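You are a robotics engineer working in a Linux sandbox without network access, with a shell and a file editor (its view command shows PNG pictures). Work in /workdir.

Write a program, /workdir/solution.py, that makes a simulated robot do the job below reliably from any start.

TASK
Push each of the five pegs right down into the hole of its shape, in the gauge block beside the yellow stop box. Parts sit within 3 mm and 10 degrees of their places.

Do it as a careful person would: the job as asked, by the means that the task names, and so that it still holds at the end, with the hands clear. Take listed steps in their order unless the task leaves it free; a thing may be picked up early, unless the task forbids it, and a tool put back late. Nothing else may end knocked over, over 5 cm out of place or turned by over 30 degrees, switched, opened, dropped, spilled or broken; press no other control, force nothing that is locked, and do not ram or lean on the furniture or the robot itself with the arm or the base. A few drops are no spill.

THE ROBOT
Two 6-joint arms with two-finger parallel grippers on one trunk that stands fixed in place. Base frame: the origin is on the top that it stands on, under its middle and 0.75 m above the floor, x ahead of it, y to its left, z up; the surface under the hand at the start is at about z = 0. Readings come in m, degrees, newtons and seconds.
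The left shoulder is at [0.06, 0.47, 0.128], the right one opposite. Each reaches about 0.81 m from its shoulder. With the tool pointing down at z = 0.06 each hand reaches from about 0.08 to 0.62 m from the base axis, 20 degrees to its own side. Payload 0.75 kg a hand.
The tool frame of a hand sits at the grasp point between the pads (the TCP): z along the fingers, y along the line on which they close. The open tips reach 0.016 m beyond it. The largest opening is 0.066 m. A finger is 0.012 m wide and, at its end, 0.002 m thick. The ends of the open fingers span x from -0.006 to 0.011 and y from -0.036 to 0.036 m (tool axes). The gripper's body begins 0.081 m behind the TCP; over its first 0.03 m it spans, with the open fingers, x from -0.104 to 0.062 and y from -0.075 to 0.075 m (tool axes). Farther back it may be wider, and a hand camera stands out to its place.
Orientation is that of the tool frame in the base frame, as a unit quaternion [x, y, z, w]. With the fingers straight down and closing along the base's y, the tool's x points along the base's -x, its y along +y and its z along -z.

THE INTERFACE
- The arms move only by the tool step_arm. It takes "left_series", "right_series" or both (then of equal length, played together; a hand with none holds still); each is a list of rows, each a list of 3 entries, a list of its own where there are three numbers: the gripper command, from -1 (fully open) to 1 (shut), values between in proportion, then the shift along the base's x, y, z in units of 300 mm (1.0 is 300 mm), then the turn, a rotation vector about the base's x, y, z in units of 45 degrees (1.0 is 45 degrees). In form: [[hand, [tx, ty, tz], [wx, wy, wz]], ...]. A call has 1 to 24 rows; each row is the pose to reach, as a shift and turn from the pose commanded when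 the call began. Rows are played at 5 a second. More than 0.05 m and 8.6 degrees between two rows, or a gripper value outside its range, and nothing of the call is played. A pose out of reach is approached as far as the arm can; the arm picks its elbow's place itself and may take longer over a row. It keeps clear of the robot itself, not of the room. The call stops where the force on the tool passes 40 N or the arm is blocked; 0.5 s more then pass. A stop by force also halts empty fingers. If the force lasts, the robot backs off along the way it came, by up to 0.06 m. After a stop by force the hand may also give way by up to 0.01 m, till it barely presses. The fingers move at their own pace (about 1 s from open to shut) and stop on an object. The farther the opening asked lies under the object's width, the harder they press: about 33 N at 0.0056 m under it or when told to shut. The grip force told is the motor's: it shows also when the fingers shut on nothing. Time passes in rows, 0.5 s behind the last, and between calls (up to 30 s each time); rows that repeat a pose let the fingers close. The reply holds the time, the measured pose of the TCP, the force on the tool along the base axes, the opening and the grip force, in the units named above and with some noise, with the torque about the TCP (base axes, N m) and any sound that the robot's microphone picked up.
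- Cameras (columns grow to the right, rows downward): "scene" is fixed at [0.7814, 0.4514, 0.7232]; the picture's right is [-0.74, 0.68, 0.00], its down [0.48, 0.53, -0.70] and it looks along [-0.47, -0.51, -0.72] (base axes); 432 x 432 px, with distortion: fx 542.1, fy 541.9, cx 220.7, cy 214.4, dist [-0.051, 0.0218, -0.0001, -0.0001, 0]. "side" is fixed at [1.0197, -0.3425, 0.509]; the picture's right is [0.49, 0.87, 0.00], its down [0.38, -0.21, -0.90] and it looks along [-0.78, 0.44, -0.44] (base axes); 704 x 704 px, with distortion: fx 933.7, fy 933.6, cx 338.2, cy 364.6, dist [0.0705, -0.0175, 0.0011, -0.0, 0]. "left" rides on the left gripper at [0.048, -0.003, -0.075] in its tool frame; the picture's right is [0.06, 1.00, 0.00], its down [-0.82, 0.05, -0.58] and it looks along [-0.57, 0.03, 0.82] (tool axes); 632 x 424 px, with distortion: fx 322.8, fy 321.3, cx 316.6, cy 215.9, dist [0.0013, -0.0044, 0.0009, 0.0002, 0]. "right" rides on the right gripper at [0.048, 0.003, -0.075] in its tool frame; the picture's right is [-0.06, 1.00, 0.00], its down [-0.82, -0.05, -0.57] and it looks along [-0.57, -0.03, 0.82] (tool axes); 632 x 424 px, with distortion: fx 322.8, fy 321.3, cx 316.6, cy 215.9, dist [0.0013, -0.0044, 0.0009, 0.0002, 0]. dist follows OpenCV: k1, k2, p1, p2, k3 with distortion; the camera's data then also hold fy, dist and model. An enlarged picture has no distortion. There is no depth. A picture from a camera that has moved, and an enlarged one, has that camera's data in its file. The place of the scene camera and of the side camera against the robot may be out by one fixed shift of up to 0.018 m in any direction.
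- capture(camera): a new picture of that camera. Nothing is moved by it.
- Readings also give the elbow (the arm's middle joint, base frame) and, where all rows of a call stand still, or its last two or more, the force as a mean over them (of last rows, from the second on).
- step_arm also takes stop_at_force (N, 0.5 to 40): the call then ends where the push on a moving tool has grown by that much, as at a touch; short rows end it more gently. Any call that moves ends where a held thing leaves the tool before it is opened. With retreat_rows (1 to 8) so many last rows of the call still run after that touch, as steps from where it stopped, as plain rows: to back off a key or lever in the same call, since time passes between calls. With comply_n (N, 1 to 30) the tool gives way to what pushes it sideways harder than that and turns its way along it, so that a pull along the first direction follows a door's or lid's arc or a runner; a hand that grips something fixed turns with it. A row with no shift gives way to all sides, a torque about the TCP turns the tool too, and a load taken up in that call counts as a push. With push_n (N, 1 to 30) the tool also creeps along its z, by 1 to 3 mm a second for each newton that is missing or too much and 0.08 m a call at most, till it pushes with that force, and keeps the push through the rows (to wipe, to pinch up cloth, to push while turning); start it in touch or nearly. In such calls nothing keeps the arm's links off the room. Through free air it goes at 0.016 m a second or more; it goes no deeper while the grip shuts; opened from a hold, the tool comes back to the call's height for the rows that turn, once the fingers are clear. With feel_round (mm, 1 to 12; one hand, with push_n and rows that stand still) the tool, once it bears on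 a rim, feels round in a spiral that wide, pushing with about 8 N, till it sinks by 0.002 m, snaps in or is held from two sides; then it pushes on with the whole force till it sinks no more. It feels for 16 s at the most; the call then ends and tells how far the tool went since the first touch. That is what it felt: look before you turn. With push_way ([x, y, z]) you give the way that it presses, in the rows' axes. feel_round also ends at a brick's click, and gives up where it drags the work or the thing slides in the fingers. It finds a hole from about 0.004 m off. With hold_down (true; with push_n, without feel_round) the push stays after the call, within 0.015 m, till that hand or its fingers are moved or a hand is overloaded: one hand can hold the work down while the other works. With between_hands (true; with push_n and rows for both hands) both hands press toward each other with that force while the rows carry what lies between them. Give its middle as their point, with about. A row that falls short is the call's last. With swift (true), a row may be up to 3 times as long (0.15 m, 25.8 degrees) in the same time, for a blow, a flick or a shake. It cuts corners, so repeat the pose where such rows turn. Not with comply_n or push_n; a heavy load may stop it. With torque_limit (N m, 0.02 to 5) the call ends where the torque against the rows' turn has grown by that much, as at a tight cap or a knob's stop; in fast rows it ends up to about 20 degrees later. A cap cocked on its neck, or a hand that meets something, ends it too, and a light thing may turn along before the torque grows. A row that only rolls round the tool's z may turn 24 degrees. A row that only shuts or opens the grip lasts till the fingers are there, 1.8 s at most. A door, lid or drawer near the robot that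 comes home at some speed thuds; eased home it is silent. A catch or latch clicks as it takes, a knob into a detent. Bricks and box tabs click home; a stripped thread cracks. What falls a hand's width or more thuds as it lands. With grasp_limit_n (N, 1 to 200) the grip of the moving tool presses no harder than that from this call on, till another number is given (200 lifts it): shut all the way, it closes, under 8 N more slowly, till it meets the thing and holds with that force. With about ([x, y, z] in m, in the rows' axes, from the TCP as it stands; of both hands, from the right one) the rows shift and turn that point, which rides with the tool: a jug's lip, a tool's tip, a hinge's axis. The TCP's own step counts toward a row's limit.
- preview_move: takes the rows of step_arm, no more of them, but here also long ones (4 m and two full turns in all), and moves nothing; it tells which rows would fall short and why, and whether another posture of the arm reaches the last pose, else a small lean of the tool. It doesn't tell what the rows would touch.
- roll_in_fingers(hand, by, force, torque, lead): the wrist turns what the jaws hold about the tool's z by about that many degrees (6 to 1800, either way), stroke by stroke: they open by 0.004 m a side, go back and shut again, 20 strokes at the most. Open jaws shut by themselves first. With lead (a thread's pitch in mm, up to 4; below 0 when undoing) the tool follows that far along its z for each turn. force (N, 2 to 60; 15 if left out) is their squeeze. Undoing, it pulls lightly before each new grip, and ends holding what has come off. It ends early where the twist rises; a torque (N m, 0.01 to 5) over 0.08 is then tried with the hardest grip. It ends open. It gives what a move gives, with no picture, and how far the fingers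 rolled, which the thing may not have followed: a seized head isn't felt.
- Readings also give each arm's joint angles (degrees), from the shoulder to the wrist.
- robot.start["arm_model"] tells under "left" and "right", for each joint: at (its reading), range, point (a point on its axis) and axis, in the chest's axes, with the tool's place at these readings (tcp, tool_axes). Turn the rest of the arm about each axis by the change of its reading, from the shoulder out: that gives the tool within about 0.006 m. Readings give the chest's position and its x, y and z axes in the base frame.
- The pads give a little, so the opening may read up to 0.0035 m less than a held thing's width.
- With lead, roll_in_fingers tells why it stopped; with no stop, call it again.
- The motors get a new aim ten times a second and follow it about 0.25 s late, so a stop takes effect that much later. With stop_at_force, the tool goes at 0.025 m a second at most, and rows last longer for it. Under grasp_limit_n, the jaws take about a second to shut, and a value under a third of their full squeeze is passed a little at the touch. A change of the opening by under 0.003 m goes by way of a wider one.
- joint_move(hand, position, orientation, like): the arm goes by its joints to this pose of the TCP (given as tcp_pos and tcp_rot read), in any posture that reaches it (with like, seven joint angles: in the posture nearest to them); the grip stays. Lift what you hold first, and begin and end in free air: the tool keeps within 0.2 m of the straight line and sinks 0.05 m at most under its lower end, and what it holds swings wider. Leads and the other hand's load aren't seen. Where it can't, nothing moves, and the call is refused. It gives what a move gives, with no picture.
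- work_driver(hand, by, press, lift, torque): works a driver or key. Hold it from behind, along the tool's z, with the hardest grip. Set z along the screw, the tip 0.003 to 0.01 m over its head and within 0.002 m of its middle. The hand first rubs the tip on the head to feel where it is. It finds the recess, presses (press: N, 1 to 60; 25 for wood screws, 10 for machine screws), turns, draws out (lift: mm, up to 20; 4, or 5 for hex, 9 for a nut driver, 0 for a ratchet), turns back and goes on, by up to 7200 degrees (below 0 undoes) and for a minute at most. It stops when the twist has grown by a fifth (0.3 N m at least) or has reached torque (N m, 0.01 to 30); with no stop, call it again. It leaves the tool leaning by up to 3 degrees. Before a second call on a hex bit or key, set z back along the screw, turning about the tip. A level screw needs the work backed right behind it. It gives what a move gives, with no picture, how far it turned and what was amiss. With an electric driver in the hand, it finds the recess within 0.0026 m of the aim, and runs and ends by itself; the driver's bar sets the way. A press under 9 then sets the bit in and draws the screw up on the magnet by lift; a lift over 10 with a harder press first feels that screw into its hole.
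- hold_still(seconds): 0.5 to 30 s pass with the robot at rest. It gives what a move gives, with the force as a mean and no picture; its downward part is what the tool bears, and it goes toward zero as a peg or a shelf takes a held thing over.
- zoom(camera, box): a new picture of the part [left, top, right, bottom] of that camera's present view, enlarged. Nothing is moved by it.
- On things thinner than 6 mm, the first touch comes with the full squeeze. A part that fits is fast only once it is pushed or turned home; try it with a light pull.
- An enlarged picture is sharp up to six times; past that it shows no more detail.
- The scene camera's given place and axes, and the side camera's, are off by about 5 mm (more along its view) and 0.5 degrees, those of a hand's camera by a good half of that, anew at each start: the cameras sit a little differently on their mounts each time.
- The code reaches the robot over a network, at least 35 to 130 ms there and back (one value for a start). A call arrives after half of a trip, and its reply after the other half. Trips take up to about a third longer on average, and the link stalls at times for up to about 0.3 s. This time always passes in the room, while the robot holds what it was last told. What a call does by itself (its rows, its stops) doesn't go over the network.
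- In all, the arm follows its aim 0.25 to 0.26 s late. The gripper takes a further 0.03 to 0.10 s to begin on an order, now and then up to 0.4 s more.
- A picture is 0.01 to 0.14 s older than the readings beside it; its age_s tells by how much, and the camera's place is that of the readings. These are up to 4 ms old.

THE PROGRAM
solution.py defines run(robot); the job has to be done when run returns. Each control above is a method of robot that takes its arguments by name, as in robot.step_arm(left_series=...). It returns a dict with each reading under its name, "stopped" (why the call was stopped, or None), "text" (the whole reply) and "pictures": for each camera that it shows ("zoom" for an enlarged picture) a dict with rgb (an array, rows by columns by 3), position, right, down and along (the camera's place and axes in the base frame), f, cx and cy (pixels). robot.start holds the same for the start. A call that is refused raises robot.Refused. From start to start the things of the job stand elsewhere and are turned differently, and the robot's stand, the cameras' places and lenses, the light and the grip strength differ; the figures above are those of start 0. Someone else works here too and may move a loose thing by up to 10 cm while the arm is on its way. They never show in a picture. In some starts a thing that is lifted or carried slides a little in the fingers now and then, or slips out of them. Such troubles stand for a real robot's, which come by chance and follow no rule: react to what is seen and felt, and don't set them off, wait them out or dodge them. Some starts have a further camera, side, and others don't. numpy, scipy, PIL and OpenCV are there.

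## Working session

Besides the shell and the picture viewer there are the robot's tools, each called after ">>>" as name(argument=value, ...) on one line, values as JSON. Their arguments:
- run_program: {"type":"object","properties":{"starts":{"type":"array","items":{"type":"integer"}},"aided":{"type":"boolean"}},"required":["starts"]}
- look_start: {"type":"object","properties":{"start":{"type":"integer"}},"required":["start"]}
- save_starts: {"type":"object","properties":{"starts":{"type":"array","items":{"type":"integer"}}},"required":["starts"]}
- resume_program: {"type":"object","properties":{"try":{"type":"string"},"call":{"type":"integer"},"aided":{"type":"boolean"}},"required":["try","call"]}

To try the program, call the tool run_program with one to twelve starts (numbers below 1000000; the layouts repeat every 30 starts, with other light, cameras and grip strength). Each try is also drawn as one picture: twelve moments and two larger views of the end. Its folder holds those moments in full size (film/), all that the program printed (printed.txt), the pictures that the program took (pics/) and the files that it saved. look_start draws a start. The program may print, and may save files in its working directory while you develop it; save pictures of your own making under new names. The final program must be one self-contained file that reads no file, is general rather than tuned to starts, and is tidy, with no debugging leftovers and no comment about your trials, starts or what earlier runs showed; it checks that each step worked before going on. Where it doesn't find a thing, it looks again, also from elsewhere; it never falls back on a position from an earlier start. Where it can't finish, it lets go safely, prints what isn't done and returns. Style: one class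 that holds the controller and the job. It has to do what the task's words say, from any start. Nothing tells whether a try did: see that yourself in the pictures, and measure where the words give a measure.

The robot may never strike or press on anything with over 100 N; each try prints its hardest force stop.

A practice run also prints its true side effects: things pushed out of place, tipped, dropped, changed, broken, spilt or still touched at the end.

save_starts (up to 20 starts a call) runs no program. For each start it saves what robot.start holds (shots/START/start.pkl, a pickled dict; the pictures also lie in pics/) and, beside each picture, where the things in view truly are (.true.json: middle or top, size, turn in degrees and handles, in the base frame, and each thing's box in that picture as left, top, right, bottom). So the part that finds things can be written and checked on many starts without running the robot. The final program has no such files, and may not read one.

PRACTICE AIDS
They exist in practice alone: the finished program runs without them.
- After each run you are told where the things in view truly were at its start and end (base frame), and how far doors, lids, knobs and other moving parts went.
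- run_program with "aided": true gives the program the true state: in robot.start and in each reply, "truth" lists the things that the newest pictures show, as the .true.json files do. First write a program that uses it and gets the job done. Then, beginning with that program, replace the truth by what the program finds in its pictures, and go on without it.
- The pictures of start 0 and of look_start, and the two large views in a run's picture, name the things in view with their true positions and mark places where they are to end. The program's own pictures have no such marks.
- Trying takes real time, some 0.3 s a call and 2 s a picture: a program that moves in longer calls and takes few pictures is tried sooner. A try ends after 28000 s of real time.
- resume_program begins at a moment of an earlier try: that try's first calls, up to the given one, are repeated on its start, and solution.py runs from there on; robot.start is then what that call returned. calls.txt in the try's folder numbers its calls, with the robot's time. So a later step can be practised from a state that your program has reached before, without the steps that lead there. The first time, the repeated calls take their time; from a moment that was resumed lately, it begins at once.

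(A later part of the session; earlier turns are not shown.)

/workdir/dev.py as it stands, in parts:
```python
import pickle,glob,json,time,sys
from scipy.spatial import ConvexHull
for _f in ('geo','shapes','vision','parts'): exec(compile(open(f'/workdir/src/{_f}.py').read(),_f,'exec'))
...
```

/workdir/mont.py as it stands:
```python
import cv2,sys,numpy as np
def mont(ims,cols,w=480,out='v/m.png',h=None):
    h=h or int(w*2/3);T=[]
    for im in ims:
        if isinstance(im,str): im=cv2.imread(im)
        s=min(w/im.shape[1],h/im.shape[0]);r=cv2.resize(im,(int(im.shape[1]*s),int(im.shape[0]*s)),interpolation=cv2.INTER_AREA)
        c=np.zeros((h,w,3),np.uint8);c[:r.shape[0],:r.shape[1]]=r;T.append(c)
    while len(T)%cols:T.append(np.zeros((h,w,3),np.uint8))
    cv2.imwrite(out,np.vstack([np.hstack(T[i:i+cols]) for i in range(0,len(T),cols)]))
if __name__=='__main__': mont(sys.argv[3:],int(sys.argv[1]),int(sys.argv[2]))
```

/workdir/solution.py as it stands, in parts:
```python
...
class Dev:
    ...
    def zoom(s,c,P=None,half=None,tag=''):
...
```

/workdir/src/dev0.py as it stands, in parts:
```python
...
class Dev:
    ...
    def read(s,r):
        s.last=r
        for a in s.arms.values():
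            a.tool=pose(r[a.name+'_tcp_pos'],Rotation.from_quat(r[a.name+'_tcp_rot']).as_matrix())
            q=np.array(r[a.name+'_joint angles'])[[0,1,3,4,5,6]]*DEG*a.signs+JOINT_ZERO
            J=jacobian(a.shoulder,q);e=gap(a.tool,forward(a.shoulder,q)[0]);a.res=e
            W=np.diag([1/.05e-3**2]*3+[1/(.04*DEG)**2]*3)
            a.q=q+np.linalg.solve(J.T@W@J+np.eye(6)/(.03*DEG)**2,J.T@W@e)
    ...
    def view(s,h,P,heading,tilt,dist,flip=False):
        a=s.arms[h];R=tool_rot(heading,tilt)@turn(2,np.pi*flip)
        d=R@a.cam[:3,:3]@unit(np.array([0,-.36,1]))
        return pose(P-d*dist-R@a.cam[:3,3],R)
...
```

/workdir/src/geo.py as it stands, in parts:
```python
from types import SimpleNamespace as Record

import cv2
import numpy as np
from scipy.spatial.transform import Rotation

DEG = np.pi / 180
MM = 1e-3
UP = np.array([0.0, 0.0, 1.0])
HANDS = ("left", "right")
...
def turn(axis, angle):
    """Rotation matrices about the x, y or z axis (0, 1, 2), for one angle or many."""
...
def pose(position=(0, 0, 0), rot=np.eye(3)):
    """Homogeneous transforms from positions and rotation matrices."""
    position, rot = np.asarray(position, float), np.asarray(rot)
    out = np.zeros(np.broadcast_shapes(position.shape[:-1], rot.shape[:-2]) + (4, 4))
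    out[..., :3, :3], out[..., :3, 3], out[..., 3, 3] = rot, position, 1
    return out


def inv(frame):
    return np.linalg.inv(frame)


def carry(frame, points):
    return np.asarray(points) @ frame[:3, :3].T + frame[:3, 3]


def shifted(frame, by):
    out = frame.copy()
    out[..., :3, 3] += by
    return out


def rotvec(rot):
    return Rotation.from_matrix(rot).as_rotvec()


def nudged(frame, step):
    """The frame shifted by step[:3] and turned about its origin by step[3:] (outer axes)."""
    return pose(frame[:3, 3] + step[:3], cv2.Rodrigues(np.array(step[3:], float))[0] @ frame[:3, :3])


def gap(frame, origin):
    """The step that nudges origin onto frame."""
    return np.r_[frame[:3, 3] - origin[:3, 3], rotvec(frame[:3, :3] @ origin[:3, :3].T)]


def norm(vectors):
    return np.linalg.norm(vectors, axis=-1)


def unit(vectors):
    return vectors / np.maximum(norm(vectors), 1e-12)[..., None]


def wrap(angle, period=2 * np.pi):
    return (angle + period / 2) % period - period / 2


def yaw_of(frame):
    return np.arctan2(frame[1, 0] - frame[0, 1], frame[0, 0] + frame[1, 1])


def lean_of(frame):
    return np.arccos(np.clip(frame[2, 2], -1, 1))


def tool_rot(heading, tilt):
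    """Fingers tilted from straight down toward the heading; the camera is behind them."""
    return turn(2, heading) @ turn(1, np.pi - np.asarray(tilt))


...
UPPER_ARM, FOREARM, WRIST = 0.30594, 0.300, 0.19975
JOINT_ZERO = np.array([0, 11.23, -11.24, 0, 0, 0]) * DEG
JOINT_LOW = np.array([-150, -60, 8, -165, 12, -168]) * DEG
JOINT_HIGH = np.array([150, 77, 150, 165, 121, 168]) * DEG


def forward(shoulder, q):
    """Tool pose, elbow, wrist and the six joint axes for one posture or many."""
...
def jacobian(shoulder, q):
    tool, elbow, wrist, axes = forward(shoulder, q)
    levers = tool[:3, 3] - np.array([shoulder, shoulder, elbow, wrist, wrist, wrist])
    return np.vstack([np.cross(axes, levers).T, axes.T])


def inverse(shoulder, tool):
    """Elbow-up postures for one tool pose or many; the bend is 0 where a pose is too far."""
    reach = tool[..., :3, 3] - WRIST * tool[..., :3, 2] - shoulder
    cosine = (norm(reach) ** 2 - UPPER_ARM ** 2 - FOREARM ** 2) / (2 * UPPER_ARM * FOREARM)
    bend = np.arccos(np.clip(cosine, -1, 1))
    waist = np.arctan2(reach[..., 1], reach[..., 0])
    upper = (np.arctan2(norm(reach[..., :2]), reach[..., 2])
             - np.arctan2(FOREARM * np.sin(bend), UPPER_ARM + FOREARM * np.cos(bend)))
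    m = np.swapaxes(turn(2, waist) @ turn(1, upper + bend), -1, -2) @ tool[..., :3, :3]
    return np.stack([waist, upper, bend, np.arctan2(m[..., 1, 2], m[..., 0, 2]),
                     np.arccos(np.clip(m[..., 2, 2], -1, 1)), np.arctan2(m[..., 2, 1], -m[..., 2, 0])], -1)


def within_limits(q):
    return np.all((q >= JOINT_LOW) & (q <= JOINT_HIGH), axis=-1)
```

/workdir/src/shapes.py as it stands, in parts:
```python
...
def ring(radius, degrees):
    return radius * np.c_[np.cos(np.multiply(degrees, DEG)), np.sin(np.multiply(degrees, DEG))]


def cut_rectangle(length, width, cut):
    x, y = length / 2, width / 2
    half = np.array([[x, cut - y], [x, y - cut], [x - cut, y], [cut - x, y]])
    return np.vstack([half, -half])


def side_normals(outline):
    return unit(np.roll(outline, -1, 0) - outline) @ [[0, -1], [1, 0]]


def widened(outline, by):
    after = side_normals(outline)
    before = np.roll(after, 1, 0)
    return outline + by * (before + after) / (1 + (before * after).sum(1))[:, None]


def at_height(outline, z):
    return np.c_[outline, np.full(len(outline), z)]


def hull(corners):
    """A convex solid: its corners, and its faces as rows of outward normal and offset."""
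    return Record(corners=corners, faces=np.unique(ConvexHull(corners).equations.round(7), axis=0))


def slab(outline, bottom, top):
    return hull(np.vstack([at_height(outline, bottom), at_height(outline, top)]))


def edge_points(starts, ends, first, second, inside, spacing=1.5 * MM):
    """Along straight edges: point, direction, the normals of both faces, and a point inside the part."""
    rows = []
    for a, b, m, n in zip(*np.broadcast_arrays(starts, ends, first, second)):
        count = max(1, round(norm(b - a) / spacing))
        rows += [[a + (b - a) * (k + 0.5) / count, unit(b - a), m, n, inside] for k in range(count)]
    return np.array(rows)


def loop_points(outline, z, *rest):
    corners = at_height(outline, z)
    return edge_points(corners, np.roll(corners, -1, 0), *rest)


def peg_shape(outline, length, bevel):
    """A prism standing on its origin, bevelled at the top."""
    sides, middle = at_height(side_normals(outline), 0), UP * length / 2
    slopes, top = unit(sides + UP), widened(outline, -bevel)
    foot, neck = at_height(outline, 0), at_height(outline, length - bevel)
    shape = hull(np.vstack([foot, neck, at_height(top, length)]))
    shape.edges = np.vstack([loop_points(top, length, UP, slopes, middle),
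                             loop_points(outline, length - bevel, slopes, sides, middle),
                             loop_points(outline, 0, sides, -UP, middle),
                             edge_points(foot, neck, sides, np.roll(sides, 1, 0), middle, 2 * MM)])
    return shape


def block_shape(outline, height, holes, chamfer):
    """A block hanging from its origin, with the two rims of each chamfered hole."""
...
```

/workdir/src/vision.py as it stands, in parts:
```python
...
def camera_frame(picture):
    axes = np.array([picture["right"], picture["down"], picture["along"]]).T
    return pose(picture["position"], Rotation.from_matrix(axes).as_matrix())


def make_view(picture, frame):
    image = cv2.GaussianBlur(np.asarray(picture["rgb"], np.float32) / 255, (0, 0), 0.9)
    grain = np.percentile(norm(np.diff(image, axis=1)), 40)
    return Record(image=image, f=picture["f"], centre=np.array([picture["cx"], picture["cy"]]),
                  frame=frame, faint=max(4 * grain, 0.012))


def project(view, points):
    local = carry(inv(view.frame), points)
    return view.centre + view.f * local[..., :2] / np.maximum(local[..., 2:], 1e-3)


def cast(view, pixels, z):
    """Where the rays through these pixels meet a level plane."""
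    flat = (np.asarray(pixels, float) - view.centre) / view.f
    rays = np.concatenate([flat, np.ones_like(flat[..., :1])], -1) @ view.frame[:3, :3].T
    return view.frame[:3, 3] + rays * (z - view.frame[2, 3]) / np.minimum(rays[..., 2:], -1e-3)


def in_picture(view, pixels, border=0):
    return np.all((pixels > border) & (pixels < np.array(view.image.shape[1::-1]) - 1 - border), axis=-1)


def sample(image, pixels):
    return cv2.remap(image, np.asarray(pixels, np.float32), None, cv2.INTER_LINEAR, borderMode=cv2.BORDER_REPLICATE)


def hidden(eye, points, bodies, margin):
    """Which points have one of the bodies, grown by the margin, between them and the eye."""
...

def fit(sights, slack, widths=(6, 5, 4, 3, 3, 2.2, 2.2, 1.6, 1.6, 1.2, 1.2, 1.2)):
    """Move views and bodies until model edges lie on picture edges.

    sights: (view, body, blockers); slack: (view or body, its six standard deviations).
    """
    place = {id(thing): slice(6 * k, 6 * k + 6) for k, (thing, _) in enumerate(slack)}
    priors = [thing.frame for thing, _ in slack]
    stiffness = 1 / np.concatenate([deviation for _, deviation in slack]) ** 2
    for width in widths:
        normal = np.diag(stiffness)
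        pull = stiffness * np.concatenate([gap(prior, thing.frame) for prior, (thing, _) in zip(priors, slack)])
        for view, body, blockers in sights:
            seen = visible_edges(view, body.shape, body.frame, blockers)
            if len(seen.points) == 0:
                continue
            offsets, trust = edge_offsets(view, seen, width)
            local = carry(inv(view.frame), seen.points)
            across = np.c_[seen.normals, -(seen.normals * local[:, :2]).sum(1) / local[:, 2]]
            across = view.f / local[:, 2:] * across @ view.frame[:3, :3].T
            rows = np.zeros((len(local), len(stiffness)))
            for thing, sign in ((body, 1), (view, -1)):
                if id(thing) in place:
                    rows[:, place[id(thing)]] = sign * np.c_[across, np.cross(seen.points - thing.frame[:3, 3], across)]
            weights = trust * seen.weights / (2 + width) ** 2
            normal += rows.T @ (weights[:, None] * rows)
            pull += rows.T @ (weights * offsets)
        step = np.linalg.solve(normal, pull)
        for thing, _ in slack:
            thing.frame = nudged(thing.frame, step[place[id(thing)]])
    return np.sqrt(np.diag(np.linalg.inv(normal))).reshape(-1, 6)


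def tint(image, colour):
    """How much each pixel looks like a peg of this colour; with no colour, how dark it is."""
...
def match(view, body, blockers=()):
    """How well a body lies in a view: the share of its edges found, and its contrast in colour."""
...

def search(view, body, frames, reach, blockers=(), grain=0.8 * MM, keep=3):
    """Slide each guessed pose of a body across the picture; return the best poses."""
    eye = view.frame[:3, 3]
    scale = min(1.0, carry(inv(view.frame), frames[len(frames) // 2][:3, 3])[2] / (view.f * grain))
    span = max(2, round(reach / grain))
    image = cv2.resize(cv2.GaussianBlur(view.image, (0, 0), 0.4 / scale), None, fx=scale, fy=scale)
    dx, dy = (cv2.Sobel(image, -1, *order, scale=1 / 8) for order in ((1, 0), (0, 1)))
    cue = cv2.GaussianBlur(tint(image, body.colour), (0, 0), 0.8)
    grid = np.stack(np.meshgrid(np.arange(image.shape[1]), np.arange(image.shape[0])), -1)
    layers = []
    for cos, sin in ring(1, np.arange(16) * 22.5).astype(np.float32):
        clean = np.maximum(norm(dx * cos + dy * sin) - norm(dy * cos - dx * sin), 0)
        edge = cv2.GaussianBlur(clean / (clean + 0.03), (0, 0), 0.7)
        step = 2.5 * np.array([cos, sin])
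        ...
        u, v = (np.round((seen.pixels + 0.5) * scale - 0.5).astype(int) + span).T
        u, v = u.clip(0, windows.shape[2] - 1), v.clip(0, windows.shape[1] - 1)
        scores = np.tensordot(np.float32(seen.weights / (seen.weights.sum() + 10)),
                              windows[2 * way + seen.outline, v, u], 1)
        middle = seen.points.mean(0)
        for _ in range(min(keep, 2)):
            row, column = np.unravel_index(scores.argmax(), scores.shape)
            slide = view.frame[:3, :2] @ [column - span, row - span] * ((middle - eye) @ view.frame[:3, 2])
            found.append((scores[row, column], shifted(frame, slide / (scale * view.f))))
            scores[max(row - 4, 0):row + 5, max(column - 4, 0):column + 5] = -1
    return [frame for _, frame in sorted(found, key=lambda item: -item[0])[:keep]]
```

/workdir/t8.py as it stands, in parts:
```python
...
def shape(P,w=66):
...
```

View /workdir/v/m.png

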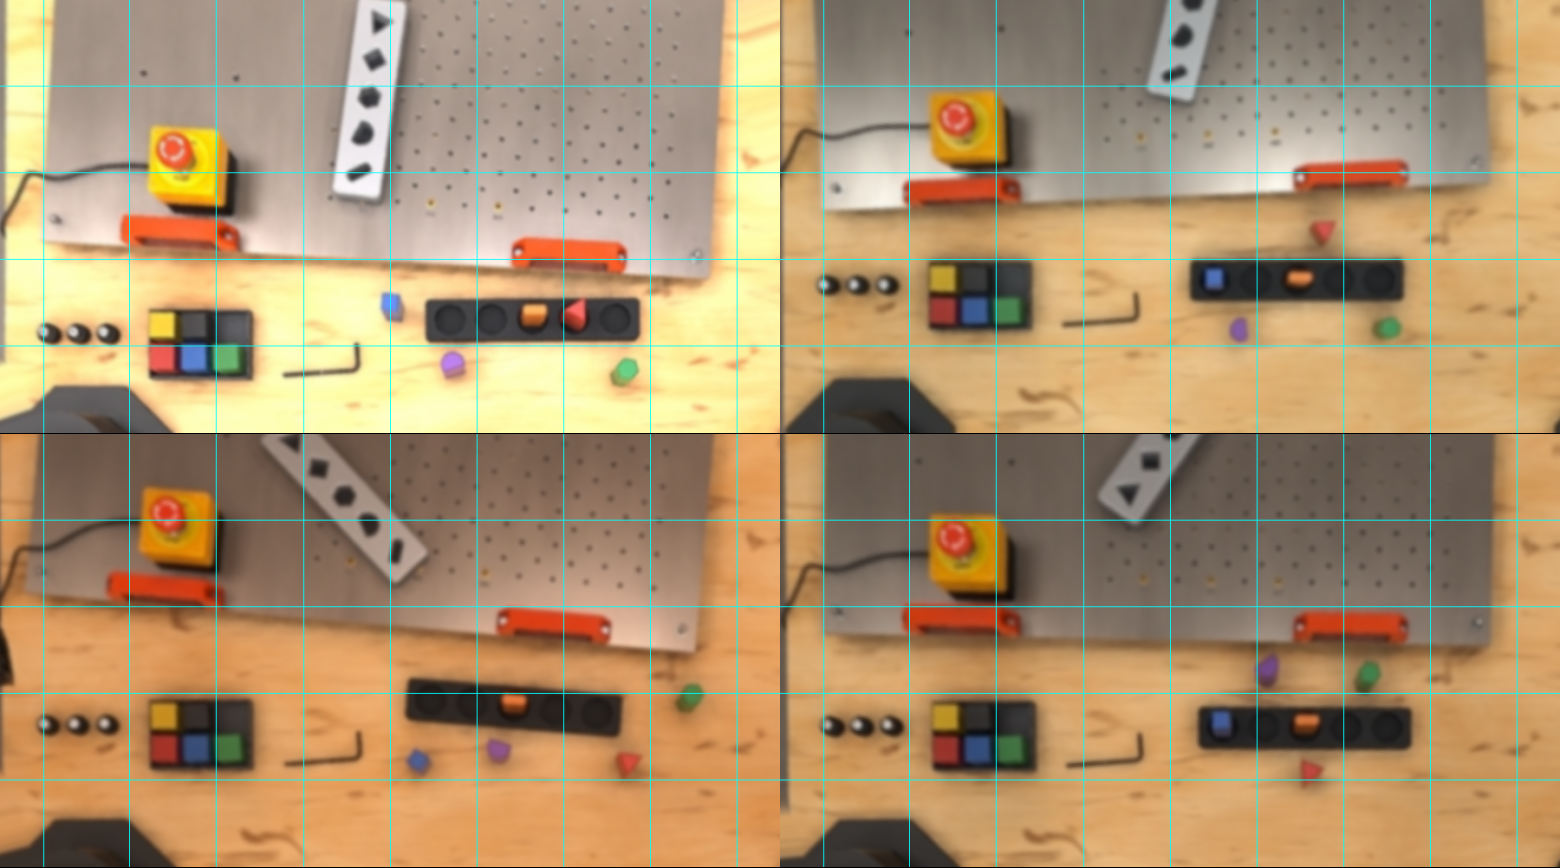

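```bash
cd /workdir && cat > t11.py <<'E'
from dev import *
import itertools
def box(x,y,z): return hull(np.array(list(itertools.product(x,y,z)))*MM)
def parts(w):
    F=[hull(np.array([[x,s*(w/2+y),z] for xs,t,z in(((-1,10),2,15),((-13,23),24,-55),((-25,30),28,-81)) for x in xs for y in(0,t)])*MM) for s in(-1,1)]
    return F+[box((-35,35),(-75,75),(-81,-125)),box((30,72),(-25,25),(-68,-115)),box((-104,-35),(-35,35),(-81,-135)),box((-35,35),(-35,35),(-125,-230))]
def wire(im,v,T,H,k):
    for h in H:
        p=(project(v,carry(T,h.corners))*k).astype(np.int32);cv2.polylines(im,[cv2.convexHull(p)],True,(0,255,255),1,cv2.LINE_AA)
L=pickle.load(open('runs/005_start3/log.pkl','rb'));ims=[];last=None
for t,r in L:
    if 'left_tcp_pos' in r:last=r
    if t.startswith('zoom side [57'):
        p=r['pictures']['zoom'];v=make_view(p,camera_frame(p));im=((p['rgb'][...,::-1]/255.)**.6*255).astype(np.uint8).copy()
        for h in HANDS: wire(im,v,pose(last[h+'_tcp_pos'],Rotation.from_quat(last[h+'_tcp_rot']).as_matrix()),parts(66),1)
        ims.append(im)
for s in (1,2,3,4):
    st=pickle.load(open(f'shots/{s}/start.pkl','rb'));p=st['pictures']['side'];v=make_view(p,camera_frame(p));im=((p['rgb'][...,::-1]/255.)**.6*255).astype(np.uint8).copy()
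    for h in HANDS: wire(im,v,pose(st[h+'_tcp_pos'],Rotation.from_quat(st[h+'_tcp_rot']).as_matrix()),parts(66),1)
    ims.append(im)
for n in('002','004'): ims.append(((cv2.imread(f'runs/004_start3/pics/{n}_zoom.png')/255.)**.6*255).astype(np.uint8))
mont(ims[:2]+ims[-2:]+[i[:400] for i in ims[2:4]],3,520,h=520)
E
python3 t11.py
```

```text
(no output)
```

View /workdir/v/m.png

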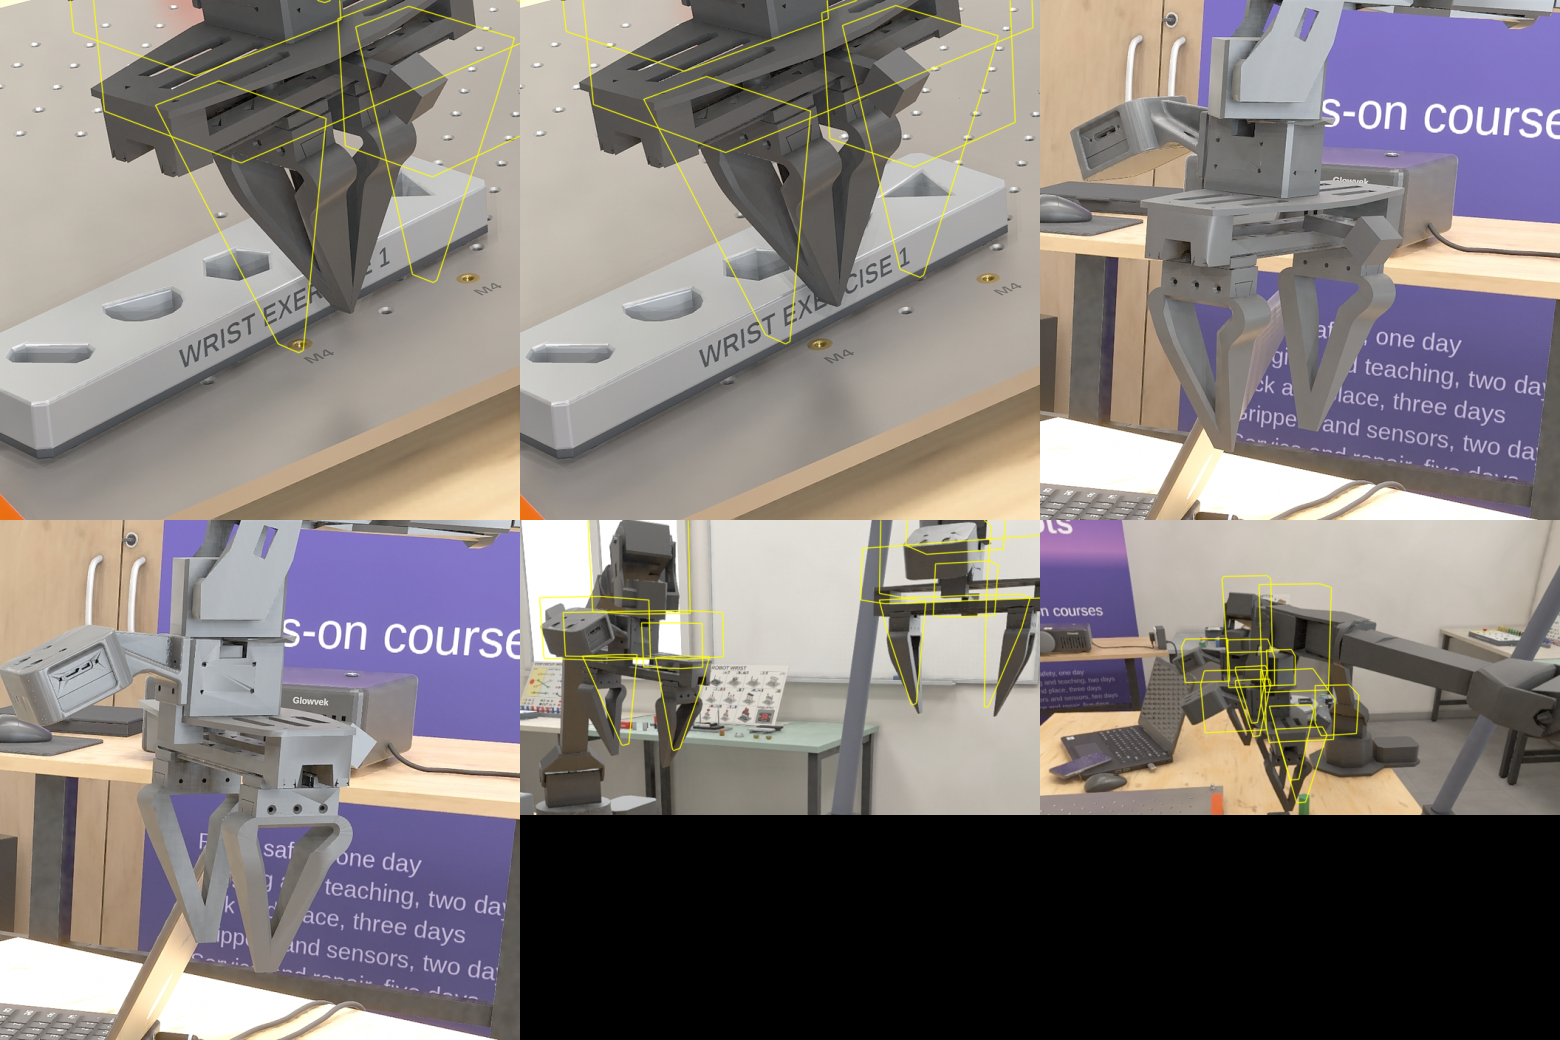

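```bash
cd /workdir && python3 - <<'E'
s=open('src/geo.py').read()
s=s.replace('''from types import SimpleNamespace as Record

import cv2
import numpy as np
''','''"""Push the five pegs into the holes of the gauge block.

Models of the parts are fitted to the edges in enlarged pictures. The fixed camera gives the layout,
the hand cameras correct the arms' readings, and the joints are aimed past their friction.
"""
from itertools import product
from types import SimpleNamespace as Record

import cv2
import numpy as np
from scipy.spatial import ConvexHull, cKDTree
''')
s=s.replace('''def rotvec(rot):
    return Rotation.from_matrix(rot).as_rotvec()


def nudged(frame, step):
    """The frame shifted by step[:3] and turned about its origin by step[3:] (outer axes)."""
    return pose(frame[:3, 3] + step[:3], cv2.Rodrigues(np.array(step[3:], float))[0] @ frame[:3, :3])


def gap(frame, origin):
    """The step that nudges origin onto frame."""
    return np.r_[frame[:3, 3] - origin[:3, 3], rotvec(frame[:3, :3] @ origin[:3, :3].T)]
''','''def nudged(frame, step):
    """Frames shifted by step[:3] and turned about their origins by step[3:] (outer axes)."""
    rot = Rotation.from_rotvec(step[..., 3:].reshape(-1, 3)).as_matrix().reshape(step.shape[:-1] + (3, 3))
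    return pose(frame[..., :3, 3] + step[..., :3], rot @ frame[..., :3, :3])


def gap(frame, origin):
    """The step that nudges origin onto frame."""
    rot = frame[..., :3, :3] @ np.swapaxes(origin[..., :3, :3], -1, -2)
    return np.concatenate([frame[..., :3, 3] - origin[..., :3, 3], Rotation.from_matrix(rot).as_rotvec()], -1)


def spun(frame, degrees, axis=2):
    """The frame turned about one of its own axes, by each of the angles."""
    return frame @ pose(rot=turn(axis, np.multiply(degrees, DEG)))


def slack(shift, turning, rise=None, tipping=None):
    """Six standard deviations of a pose, from millimetres and degrees."""
    rise, tipping = shift if rise is None else rise, turning if tipping is None else tipping
    return np.r_[np.array([shift, shift, rise]) * MM, np.array([tipping, tipping, turning]) * DEG]
''')
s=s.replace('''    levers = tool[:3, 3] - np.array([shoulder, shoulder, elbow, wrist, wrist, wrist])
    return np.vstack([np.cross(axes, levers).T, axes.T])
''','''    pivots = np.stack(np.broadcast_arrays(shoulder, shoulder, elbow, wrist, wrist, wrist), -2)
    levers = tool[..., None, :3, 3] - pivots
    return np.swapaxes(np.concatenate([np.cross(axes, levers), axes], -1), -1, -2)
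''')
s=s.replace('''JOINT_LOW = np.array([-150, -60, 8, -165, 12, -168]) * DEG
JOINT_HIGH = np.array([150, 77, 150, 165, 121, 168]) * DEG
''','''JOINT_LOW = np.array([-150, -60, 7, -165, 8, -170]) * DEG
JOINT_HIGH = np.array([150, 79, 150, 165, 123, 170]) * DEG
JOINT_STIFFNESS = np.array([130, 130, 300, 35, 190, 12.0])
JOINT_LAG = np.array([[0.17, 2.4, 0.6, 0.15, 0.45, 0.3], [-0.15, 0.4, -0.15, -0.15, -0.05, -0.25]]) * DEG
''')
s=s.rstrip()+'''


def strain(q):
    """A cost that grows toward full stretch, a straight wrist and the joints' stops."""
    spare = (UPPER_ARM + FOREARM) * (1 - np.cos(q[..., 2] / 2))
    near_stop = np.minimum(q - JOINT_LOW, JOINT_HIGH - q)[..., [0, 1, 3, 4, 5]]
    cost = (np.maximum(0, 3 - spare / (10 * MM)) ** 2 + (q[..., 3] / 2) ** 2 + (q[..., 5] / 3) ** 2
            + (np.maximum(0, 2.5 - near_stop / (6 * DEG)) ** 2).sum(-1))
    return np.where(within_limits(q), cost, np.inf)


def error_basis(shoulder, q):
    """How offsets of the joints and of the arm's foot show at the tool."""
    joints = jacobian(shoulder, q) * np.array([1, 1, 1.5, 2.5, 2.5, 2.5]) * DEG
    return np.concatenate([joints, np.broadcast_to(np.diag(slack(8, 0.7)), joints.shape)], -1)


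def nearness(q, others):
    """How far the part of a pose error that the basis does not explain carries between postures."""
    apart = norm((q[..., None, :] - others) * [1, 1, 1, 0.5, 0.5, 0.3])
    return 0.85 * np.exp(-0.5 * (apart / (30 * DEG)) ** 2) + 0.15 * np.exp(-apart / (10 * DEG))

'''
open('src/geo.py','w').write(s)

s=open('src/shapes.py').read()
s=s.replace('''def edge_points(''','''def box(x, y, z):
    return hull(np.array(list(product(x, y, z))) * MM)


def skin(shape, spacing):
    """Points spread over the surface of a convex solid."""
    points = []
    for a, b, c in shape.corners[ConvexHull(shape.corners).simplices]:
        n = int(max(norm(b - a), norm(c - a), norm(c - b)) / spacing * 1.5) + 1
        points += [a + (b - a) * i / n + (c - a) * j / n for i in range(n + 1) for j in range(n + 1 - i)]
    points = np.vstack([shape.corners, points])
    return np.vstack([shape.corners, points[np.unique(np.floor(points / spacing), axis=0, return_index=True)[1]]])


def clearance(points, bodies):
    """The least distance from the points to the table and the bodies; far ones count as 50 mm."""
    least = min(points[:, 2].min(), 50 * MM)
    for body in bodies:
        corners = carry(body.frame, body.shape.corners)
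        near = points[np.all((points > corners.min(0) - max(least, 0)) & (points < corners.max(0) + max(least, 0)), 1)]
        if len(near):
            faces = body.shape.faces
            least = min(least, (carry(inv(body.frame), near) @ faces[:, :3].T + faces[:, 3]).max(1).min())
    return least


def edge_points(''',1)
s=s.replace('''def peg_shape(outline, length, bevel):
    """A prism standing on its origin, bevelled at the top."""''','''def bar_edges(shape, spacing):
    """The top and the foot of a slab."""
    outline, (bottom, top) = shape.corners[:len(shape.corners) // 2, :2], shape.corners[[0, -1], 2]
    sides, middle = at_height(side_normals(outline), 0), shape.corners.mean(0)
    return np.vstack([loop_points(outline, top, UP, sides, middle, spacing),
                      loop_points(outline, bottom, sides, -UP, middle, spacing)])


def peg_shape(outline, length, bevel):
    """A prism standing on its origin, bevelled at the top."""''')
open('src/shapes.py','w').write(s)

s=open('src/vision.py').read()
s=s.replace('def fit(sights, slack, widths','def fit(sights, free, widths').replace('sights: (view, body, blockers); slack: (view','sights: (view, body, blockers); free: (view')
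s=s.replace('enumerate(slack)','enumerate(free)').replace('in slack]','in free]').replace('zip(priors, slack)','zip(priors, free)').replace('in slack:','in free:')
s=s.replace('''    return np.sqrt(np.diag(np.linalg.inv(normal))).reshape(-1, 6)
''','')
s=s.rstrip()+'''


def locate(view, body, guesses, reach, freedom, blockers=(), grain=0.8 * MM, keep=3):
    """Search for a body and fit the best candidates; return the best match, with its frame."""
    best = Record(edges=0, contrast=0, score=0, count=0, frame=body.frame)
    for frame in search(view, body, guesses, reach, blockers, grain, keep):
        trial = Record(shape=body.shape, colour=body.colour, frame=frame)
        fit([(view, trial, blockers)], [(trial, freedom)])
        found = match(view, trial, blockers)
        if found.score > best.score:
            best, best.frame = found, trial.frame
    return best

'''
s=s.replace('''        if found.score > best.score:
            best, best.frame = found, trial.frame
''','''        if found.score > best.score:
            best = Record(**vars(found), frame=trial.frame)
''')
s=s.replace('''def search(view, body, frames, reach, blockers=(), grain=0.8 * MM, keep=3):
    """Slide each guessed pose of a body across the picture; return the best poses."""
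    eye = view.frame[:3, 3]
    scale = min(1.0, carry(inv(view.frame), frames[len(frames) // 2][:3, 3])[2] / (view.f * grain))
    span = max(2, round(reach / grain))
''','''def search(view, body, frames, reach, blockers, grain, keep, level=False):
    """Slide each guessed pose of a body across the picture; return the best poses."""
    eye = view.frame[:3, 3]
    pixel = np.median(norm(np.asarray(frames)[:, :3, 3] - eye)) / view.f
    scale = min(1.0, pixel / grain)
    span = max(2, round(reach * scale / pixel))
''')
s=s.replace('''            found.append((scores[row, column], shifted(frame, slide / (scale * view.f))))
''','''            slide /= scale * view.f
            if level:
                ray = middle + slide - eye
                slide -= ray * slide[2] / min(ray[2], -0.01)
            found.append((scores[row, column], shifted(frame, slide)))
''')
s=s.replace("for frame in search(view, body, guesses, reach, blockers, grain, keep):","for frame in search(view, body, guesses, reach, blockers, grain, keep, level=freedom[2] < freedom[0]):")
s=s.replace("keep, level=False):","keep, level):")
open('src/vision.py','w').write(s)
E
cat > src/parts.py <<'E'

# ---------------------------------------------------------------- the parts

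PEG_LENGTH, PEG_BEVEL, CHAMFER, PLAY = 55 * MM, 1.2 * MM, 1.3 * MM, 0.3 * MM
PLATE_TOP, BLOCK_TOP, HOLE_DEPTH = 32 * MM, 56 * MM, 20 * MM


def peg_kind(outline, symmetry, colour, place, twist, closings):
    """closings: the lines along which the fingers may close (degrees), each with its cost."""
    return Record(outline=outline * MM, symmetry=symmetry, shape=peg_shape(outline * MM, PEG_LENGTH, PEG_BEVEL),
                  colour=Record(**dict(zip(("hue", "spread", "pale"), colour))), closings=closings,
                  hole=pose([place * MM, 0, 0], turn(2, twist * DEG)))


KINDS = {
    "triangular": peg_kind(ring(16.6, [0, 120, 240]), 3, (2, 8, 0.35), -88, -20,
                           {0: 0, 60: 0, 120: 0, 30: 14, 90: 14, 150: 14}),
    "square": peg_kind(ring(200 ** 0.5, [45, 135, 225, 315]), 4, (222, 20, 0.15), -44, 35,
                       {0: 0, 90: 0, 45: 4, 135: 4}),
    "hexagonal": peg_kind(ring(13.5, np.arange(6) * 60), 6, (120, 35, 0.15), 0, -10,
                          {30: 0, 90: 0, 150: 0, 0: 4, 60: 4, 120: 4}),
    "half-round": peg_kind(ring(14, np.linspace(-116, 116, 11)) - [3.6, 0], 1, (292, 34, 0.15), 44, 70,
                           {0: 0, 90: 1, 72: 3, 108: 3}),
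    "flat": peg_kind(cut_rectangle(28, 12, 3.1), 2, (22, 5, 0.52), 88, 125, {90: 0, 0: 1, 20: 8, 160: 8}),
}
BLOCK = block_shape(cut_rectangle(228, 54.7, 4) * MM, BLOCK_TOP - PLATE_TOP,
                    [carry(kind.hole, at_height(widened(kind.outline, PLAY), 0))[:, :2] for kind in KINDS.values()],
                    CHAMFER)
RACK = slab(cut_rectangle(260, 50, 4) * MM, 0, 14 * MM)
RACK.edges = bar_edges(RACK, 4 * MM)

# The plate is found by its two near handles; its origin lies between them.
HANDLES = [slab((cut_rectangle(26, 130, 5) + [0, y]) * MM, 36 * MM, 68 * MM) for y in (-226, 226)]
HANDLE_MARKS = Record(edges=np.vstack([bar_edges(handle, 4 * MM) for handle in HANDLES]))
HANDLE_COLOUR = Record(hue=14, spread=5, pale=0.6)
PLATE = box((-24, 476), (-398, 398), (0, 32))
PLATE_FITTINGS = [box((-15, 15), (y - 67, y + 67), (0, 72)) for y in (-226, 226)]
STOP_BOX = box((15, 125), (160, 295), (0, 132))
POLE = slab(ring(55, np.arange(8) * 45) * MM, 0, 0.8)


# ---------------------------------------------------------------- the gripper, in tool axes

FULL_OPENING = 66 * MM
FINGERS = [hull(MM * np.array([[x, side * y, z] for xs, thick, z in (((-1, 10), 2, 15.5), ((-18, 27), 16, -55),
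                                                                    ((-18, 27), 26, -81))
                               for x in xs for y in (0, thick)])) for side in (-1, 1)]
HAND_BODY = [box((-28, 28), (-75, 75), (-81, -112)), box((28, 66), (-14, 14), (-72, -102)),
             box((-104, -28), (-28, 28), (-95, -160)), box((-32, 32), (-32, 32), (-112, -235))]
FINGER_SKINS = [skin(finger, 5 * MM) for finger in FINGERS]
HAND_SKIN = np.vstack([skin(part, 10 * MM) for part in HAND_BODY])


def hand_points(tool, opening):
    fingers = [points + [0, side * opening / 2, 0] for side, points in zip((-1, 1), FINGER_SKINS)]
    return carry(tool, np.vstack(fingers + [HAND_SKIN]))


def hand_bodies(tool, opening):
    fingers = [Record(shape=finger, frame=tool @ pose([0, side * opening / 2, 0]))
               for side, finger in zip((-1, 1), FINGERS)]
    return fingers + [Record(shape=part, frame=tool) for part in HAND_BODY]


def finger_marks(opening):
    """The outlines of both fingertips as the hand's own camera sees them."""
    edges = []
    for side in (-1, 1):
        start, end, inside = (np.array([[x, side * (opening / MM / 2 + y), z] for x, y, z in rows]) * MM for rows in (
            [(9.55, 0, 14.8), (-0.3, 0, 14.8), (9.55, 2, 14.8)], [(-0.3, 0, 14.8), (-8.2, 0, -30), (19, 7.5, -20)],
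            [(4, 0, 0)]))
        edges.append(edge_points(start, end, -UP, UP, inside[0]))
    return Record(shape=Record(edges=np.vstack(edges)), colour=None, frame=np.eye(4))


def grasps_of(kind):
    """Ways to hold a peg near its top: tool poses in the peg's frame, with width, tilt and cost."""
    rows = []
    for (line, cost), flip, tilt in product(kind.closings.items(), (0, 180), range(-65, 81, 5)):
        across = kind.outline @ ring(1, [line])[0]
        ends = [kind.outline[np.abs(across - end) < 0.3 * MM].mean(0) for end in (across.min(), across.max())]
        rot = tool_rot((line + flip - 90) * DEG, tilt * DEG)
        pinch = np.array([3, 0, np.interp(tilt, (40, 60), (5, 9))]) * MM
        frame = pose(np.r_[np.mean(ends, 0), PEG_LENGTH - 11 * MM] - rot @ pinch, rot)
        rows.append((frame, np.ptp(across), tilt * DEG, cost))
    return Record(**dict(zip(("frames", "widths", "tilts", "costs"), map(np.array, zip(*rows)))))

E
sed -i "s/^from scipy.spatial import ConvexHull$//" dev.py && python3 -c "
import time;t=time.time()
from dev import *
print(time.time()-t,[len(f) for f in FINGER_SKINS],len(HAND_SKIN),len(BLOCK.edges),[len(k.shape.edges) for k in KINDS.values()])
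st=pickle.load(open('shots/0/start.pkl','rb'));print(st.keys());print(st['arm_model']['left']['range'],st['arm_model']['left']['at']);print({k:v for k,v in st['pictures']['left'].items() if k!='rgb'})
"
```

```text
2.2088141441345215 [490, 443] 1046 676 [243, 260, 318, 457, 358]
dict_keys(['stopped', 'text', 'clock', 'left_tcp_pos', 'left_tcp_rot', 'left_force', 'left_torque', 'left_width', 'left_grasp_force', 'left_joint angles', 'left_elbow', 'right_tcp_pos', 'right_tcp_rot', 'right_force', 'right_torque', 'right_width', 'right_grasp_force', 'right_joint angles', 'right_elbow', 'chest position', 'chest axes', 'pictures', 'arm_model'])
[[-175.0, 175.0], [-104.0, 70.0], [0.0, 0.0], [2.0, 178.0], [-175.0, 175.0], [-105.0, 126.0], [-175.0, 175.0]] [49.87, 5.3, 0.0, 78.75, 0.14, 96.56, 49.79]
{'position': array([0.26, 0.17, 0.33]), 'right': array([-0.06,  1.  ,  0.01]), 'down': array([0.82, 0.05, 0.57]), 'along': array([ 0.57,  0.04, -0.82]), 'f': 322.8, 'cx': 316.6, 'cy': 215.9, 'fy': 321.3, 'dist': array([ 0., -0.,  0.,  0.,  0.]), 'model': 'radial', 'age_s': 0.034}
```

```bash
cd /workdir && python3 - <<'E'
s=open('src/geo.py').read()
s=s.replace('''    """Elbow-up postures for one tool pose or many; the bend is 0 where a pose is too far."""''','''    """Elbow-up postures for one tool pose or many; the arm stops just short of full stretch."""''')
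s=s.replace("bend = np.arccos(np.clip(cosine, -1, 1))","bend = np.arccos(np.clip(cosine, -1, np.cos(6 * DEG)))")
open('src/geo.py','w').write(s)
E
cat > src/job1.py <<'E'

# ---------------------------------------------------------------- the controller and the job

class PegJob:
    """Finds the block and the pegs, and seats the pegs one by one. A step that fails raises RuntimeError."""

    def __init__(self, robot):
        self.robot = robot
        self.pictures = robot.start["pictures"]
        self.fixed = {name: camera_frame(self.pictures[name]) for name in ("scene", "side") if name in self.pictures}
        self.registered = set()
        self.arms = [self.new_arm(name) for name in HANDS]
        self.read(robot.start)
        self.block = Record(shape=BLOCK, colour=None, frame=None)
        self.rack = Record(shape=RACK, colour=None, frame=None)
        self.plate = Record(shape=PLATE, frame=None)
        self.pegs = [Record(name=name, kind=kind, shape=kind.shape, colour=kind.colour, grasps=grasps_of(kind),
                            frame=None, depth=0, doubted=False, moves=0, failures=0) for name, kind in KINDS.items()]

    # ------------------------------------------------------------ readings and the true pose

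    def new_arm(self, name):
        start = self.robot.start
        model = start["arm_model"][name]
        shoulder = np.add(start["chest position"], model["point"][1])
        tool = self.tool_reading(start, name)
        q = inverse(shoulder, tool)
        signs = np.sign((np.array(model["axis"])[MOVING_JOINTS] * forward(shoulder, q)[3]).sum(1))
        rest = inverse(shoulder, pose(shoulder * [1, 1, 0] + [0.22, 0.06 * shoulder[1], 0.25], tool_rot(0, 0)))
        return Record(name=name, shoulder=shoulder, signs=signs, rest=rest, aim=None, lag=JOINT_LAG.copy(),
                      way=np.ones(6, int), opening=FULL_OPENING, peg=None, held=None, calibrated=False,
                      lens=inv(tool) @ camera_frame(self.pictures[name]),
                      marks=np.zeros((0, 12)), offsets=np.zeros(12), bumps=np.zeros((0, 6)))

    @staticmethod
    def tool_reading(reply, name):
        return pose(reply[name + "_tcp_pos"], Rotation.from_quat(reply[name + "_tcp_rot"]).as_matrix())

    def read(self, reply):
        """Take each arm's posture from its joint angles, sharpened by the finer TCP reading."""
        weights = 1 / slack(0.05, 0.06)[:, None] ** 2
        for arm in self.arms:
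            q = np.array(reply[arm.name + "_joint angles"])[MOVING_JOINTS] * DEG * arm.signs + JOINT_ZERO
            rates = jacobian(arm.shoulder, q)
            miss = gap(self.tool_reading(reply, arm.name), forward(arm.shoulder, q)[0])
            arm.q = q + np.linalg.solve(rates.T @ (weights * rates) + np.eye(6) / (0.03 * DEG) ** 2,
                                        (weights * rates).T @ miss)
            arm.width = reply[arm.name + "_width"]

    @staticmethod
    def pose_error(arm, q):
        return error_basis(arm.shoulder, q) @ arm.offsets + nearness(q, arm.marks[:, :6]) @ arm.bumps

    def tool(self, arm, q=None):
        """Where the tool truly is in a posture, by default the present one."""
        q = arm.q if q is None else q
        return nudged(forward(arm.shoulder, q)[0], self.pose_error(arm, q))

    def posture(self, arm, tool):
        q = inverse(arm.shoulder, tool)
        for _ in range(3):
            q = inverse(arm.shoulder, nudged(tool, -self.pose_error(arm, q)))
        return q

    def correct(self, arm, camera):
        """Learn from the seen pose of the hand's camera how the tool lies against the readings."""
        error = gap(camera @ inv(arm.lens), forward(arm.shoulder, arm.q)[0])
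        others = arm.marks[norm(arm.marks[:, :6] - arm.q) > 12 * DEG][-15:]
        arm.marks = np.vstack([others, np.r_[arm.q, error]])
        postures, local = arm.marks[:, :6], slack(3, 0.8) ** 2
        basis = error_basis(arm.shoulder, postures).reshape(-1, 12)
        noise = np.r_[np.tile(slack(1.5, 0.6) ** 2, len(others)), np.zeros(6)]
        covariance = basis @ basis.T + np.kron(nearness(postures, postures), np.diag(local)) + np.diag(noise)
        weights = np.linalg.solve(covariance, arm.marks[:, 6:].ravel())
        arm.offsets, arm.bumps = basis.T @ weights, weights.reshape(-1, 6) * local

    # ------------------------------------------------------------ motion

    def jump(self, arm, q):
        """Go to a posture through free air; the commanded pose is known again afterwards."""
        tool = forward(arm.shoulder, q)[0]
        like = np.zeros(7)
        like[MOVING_JOINTS] = (q - JOINT_ZERO) * arm.signs / DEG
        self.read(self.robot.joint_move(hand=arm.name, position=tool[:3, 3].tolist(), like=like.tolist(),
                                        orientation=Rotation.from_matrix(tool[:3, :3]).as_quat().tolist()))
        arm.aim, arm.synced = q, True

    def send(self, arm, aims, **options):
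        """Lead the motors' aim along straight lines in joint space, in rows of an allowed length."""
        path = [arm.aim]
        for aim in aims:
            tools = forward(arm.shoulder, np.linspace(path[-1], aim, 9))[0]
            steps = 8 * gap(tools[1:], tools[:-1])
            count = int(max(norm(steps[:, :3]).max() / (40 * MM), norm(steps[:, 3:]).max() / (7.5 * DEG))) + 1
            path += list(np.linspace(path[-1], aim, count + 1)[1:])
        grip = float(np.clip(1 - 2 * arm.opening / FULL_OPENING, -1, 1))
        for first in range(1, len(path), 22):
            part = np.array(path[first:first + 22])
            steps = gap(forward(arm.shoulder, part)[0], forward(arm.shoulder, arm.aim)[0])
            rows = [[grip, (step[:3] / 0.3).tolist(), (step[3:] / (45 * DEG)).tolist()] for step in steps]
            reply = self.robot.step_arm(**{arm.name + "_series": rows}, **options)
            self.read(reply)
            arm.aim = part[-1]
            if reply["stopped"]:
                self.lose_aim(arm)
                raise RuntimeError(f"the {arm.name} arm was stopped: {reply['stopped']}")

    @staticmethod
    def lose_aim(arm):
        arm.aim, arm.synced = arm.q - arm.lag.mean(0), False

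    def move(self, arm, postures, push=0, free=True):
        """Pass through postures, aiming past each joint's friction, and end with a push downward (N)."""
        aims, last, joints = [], arm.q, np.arange(6)
        for q in postures:
            arm.way = np.where(np.abs(q - last) > 0.02 * DEG, q > last, arm.way)
            lag = arm.lag[arm.way, joints]
            if not aims or np.abs(last - lag - aims[-1]).max() > 0.3 * DEG:
                aims.append(last - lag)
            aims.append(q - lag)
            last = q
        if push:
            aims += list(aims[-1] - np.outer((0.33, 0.67, 1), push * jacobian(arm.shoulder, last)[2] / JOINT_STIFFNESS))
        self.send(arm, aims + aims[-1:])
        if free and not push:
            arm.lag[arm.way, joints] += 0.5 * np.clip(arm.q - last, -DEG, DEG)
            arm.lag = np.clip(arm.lag, JOINT_LAG - 1.5 * DEG, JOINT_LAG + 1.5 * DEG)

    def glide(self, arm, goal, step=15 * MM, **options):
        """Move the tool along a straight line."""
        start = self.tool(arm)
        way = gap(goal, start)
        shares = np.linspace(0, 1, int(max(norm(way[:3]) / step, norm(way[3:]) / (5 * DEG))) + 2)[1:]
        postures = self.posture(arm, nudged(start, np.outer(shares, way)))
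        if np.abs(np.diff(postures, axis=0, prepend=[arm.q])).max() > 45 * DEG:
            raise RuntimeError(f"the {arm.name} arm cannot follow that line")
        self.move(arm, postures, **options)

    def settle(self, arm, goal, tolerance=1 * MM):
        """Glide to a pose and trim until the tool is there; a degree counts as 0.6 mm."""
        for _ in range(6):
            miss = gap(goal, self.tool(arm))
            if np.hypot(norm(miss[:3]), norm(miss[3:]) * 0.6 * MM / DEG) < tolerance:
                break
            self.glide(arm, goal)

    def rise(self, arm, height, **options):
        self.glide(arm, shifted(self.tool(arm), UP * height), **options)

    def raised(self, arm, q, level):
        """The posture swung up about the shoulder until the tool is at a level."""
        postures = q - np.outer(np.arange(50) * DEG, np.eye(6)[1])
        return postures[np.argmax(np.r_[self.tool(arm, postures)[:-1, 2, 3] >= level, True])]

    def travel(self, arm, goal):
        """Go up, across and down to a posture, high enough to pass over everything."""
        obstacles = self.obstacles(arm.peg) + self.arm_bodies(self.other(arm))
        routes = []
        for level in (0.13, 0.17, 0.21, 0.26, 0.32):
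            up, over = self.raised(arm, arm.q, level), self.raised(arm, goal, level)
            room = min(clearance(self.arm_points(arm, q), obstacles) for q in np.linspace(up, over, 20))
            routes.append((room, up, over))
            if room > 35 * MM:
                break
        room, up, over = max(routes, key=lambda route: route[0])
        if room < 5 * MM:
            raise RuntimeError(f"the {arm.name} arm has no clear way")
        if not arm.synced:
            self.move(arm, [up], free=False)
            self.jump(arm, up - arm.lag[0])
        self.move(arm, [up, over, goal])

    def park(self, arm):
        if norm(arm.q - arm.rest) > 5 * DEG:
            self.travel(arm, arm.rest)

    def grip(self, arm, opening):
        arm.opening = min(opening, FULL_OPENING)
        self.send(arm, [arm.aim] * 3)

    def other(self, arm):
        return self.arms[arm is self.arms[0]]

    # ------------------------------------------------------------ what is in the way

    def fixtures(self):
        bodies = [self.block, self.rack, Record(shape=POLE, frame=np.eye(4))]
        bodies += [Record(shape=shape, frame=self.plate.frame) for shape in (PLATE, STOP_BOX, *PLATE_FITTINGS)]
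        return [body for body in bodies if body.frame is not None]

    def other_pegs(self, peg=None):
        return [other for other in self.pegs if other is not peg and other.frame is not None]

    def obstacles(self, peg=None):
        return self.fixtures() + self.other_pegs(peg)

    def ground(self, point):
        """The height of what lies under a point."""
        under = [body for body in (self.plate, self.block) if body.frame is not None
                 and hidden(point + UP, [point * [1, 1, 0]], [body], 0)[0]]
        return max([carry(body.frame, body.shape.corners)[:, 2].max() for body in under], default=0)

    def arm_points(self, arm, q):
        tool, (_, elbow, wrist, _) = self.tool(arm, q), forward(arm.shoulder, q)
        forearm = np.linspace(elbow, wrist, 10)[:, None] + 35 * MM * np.vstack([np.eye(3), -np.eye(3)])
        load = [carry(tool @ arm.held, arm.peg.shape.corners)] if arm.peg else []
        return np.vstack([hand_points(tool, arm.width), forearm.reshape(-1, 3), *load])

    def arm_bodies(self, arm):
        _, elbow, wrist, _ = forward(arm.shoulder, arm.q)
        links = [hull((np.array(ends)[:, None] + 45 * MM * np.vstack([np.eye(3), -np.eye(3)])).reshape(-1, 3))
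                 for ends in ((arm.shoulder, elbow), (elbow, wrist))]
        return hand_bodies(self.tool(arm), arm.width) + [Record(shape=link, frame=np.eye(4)) for link in links]

E
cat > src/job2.py <<'E'
    # ------------------------------------------------------------ looking

    def snap(self, camera, points=None):
        """An enlarged picture of these points (or of everything) from an arm or a named fixed camera."""
        name = camera if isinstance(camera, str) else camera.name
        frame = self.fixed[name] if name in self.fixed else self.tool(camera) @ camera.lens
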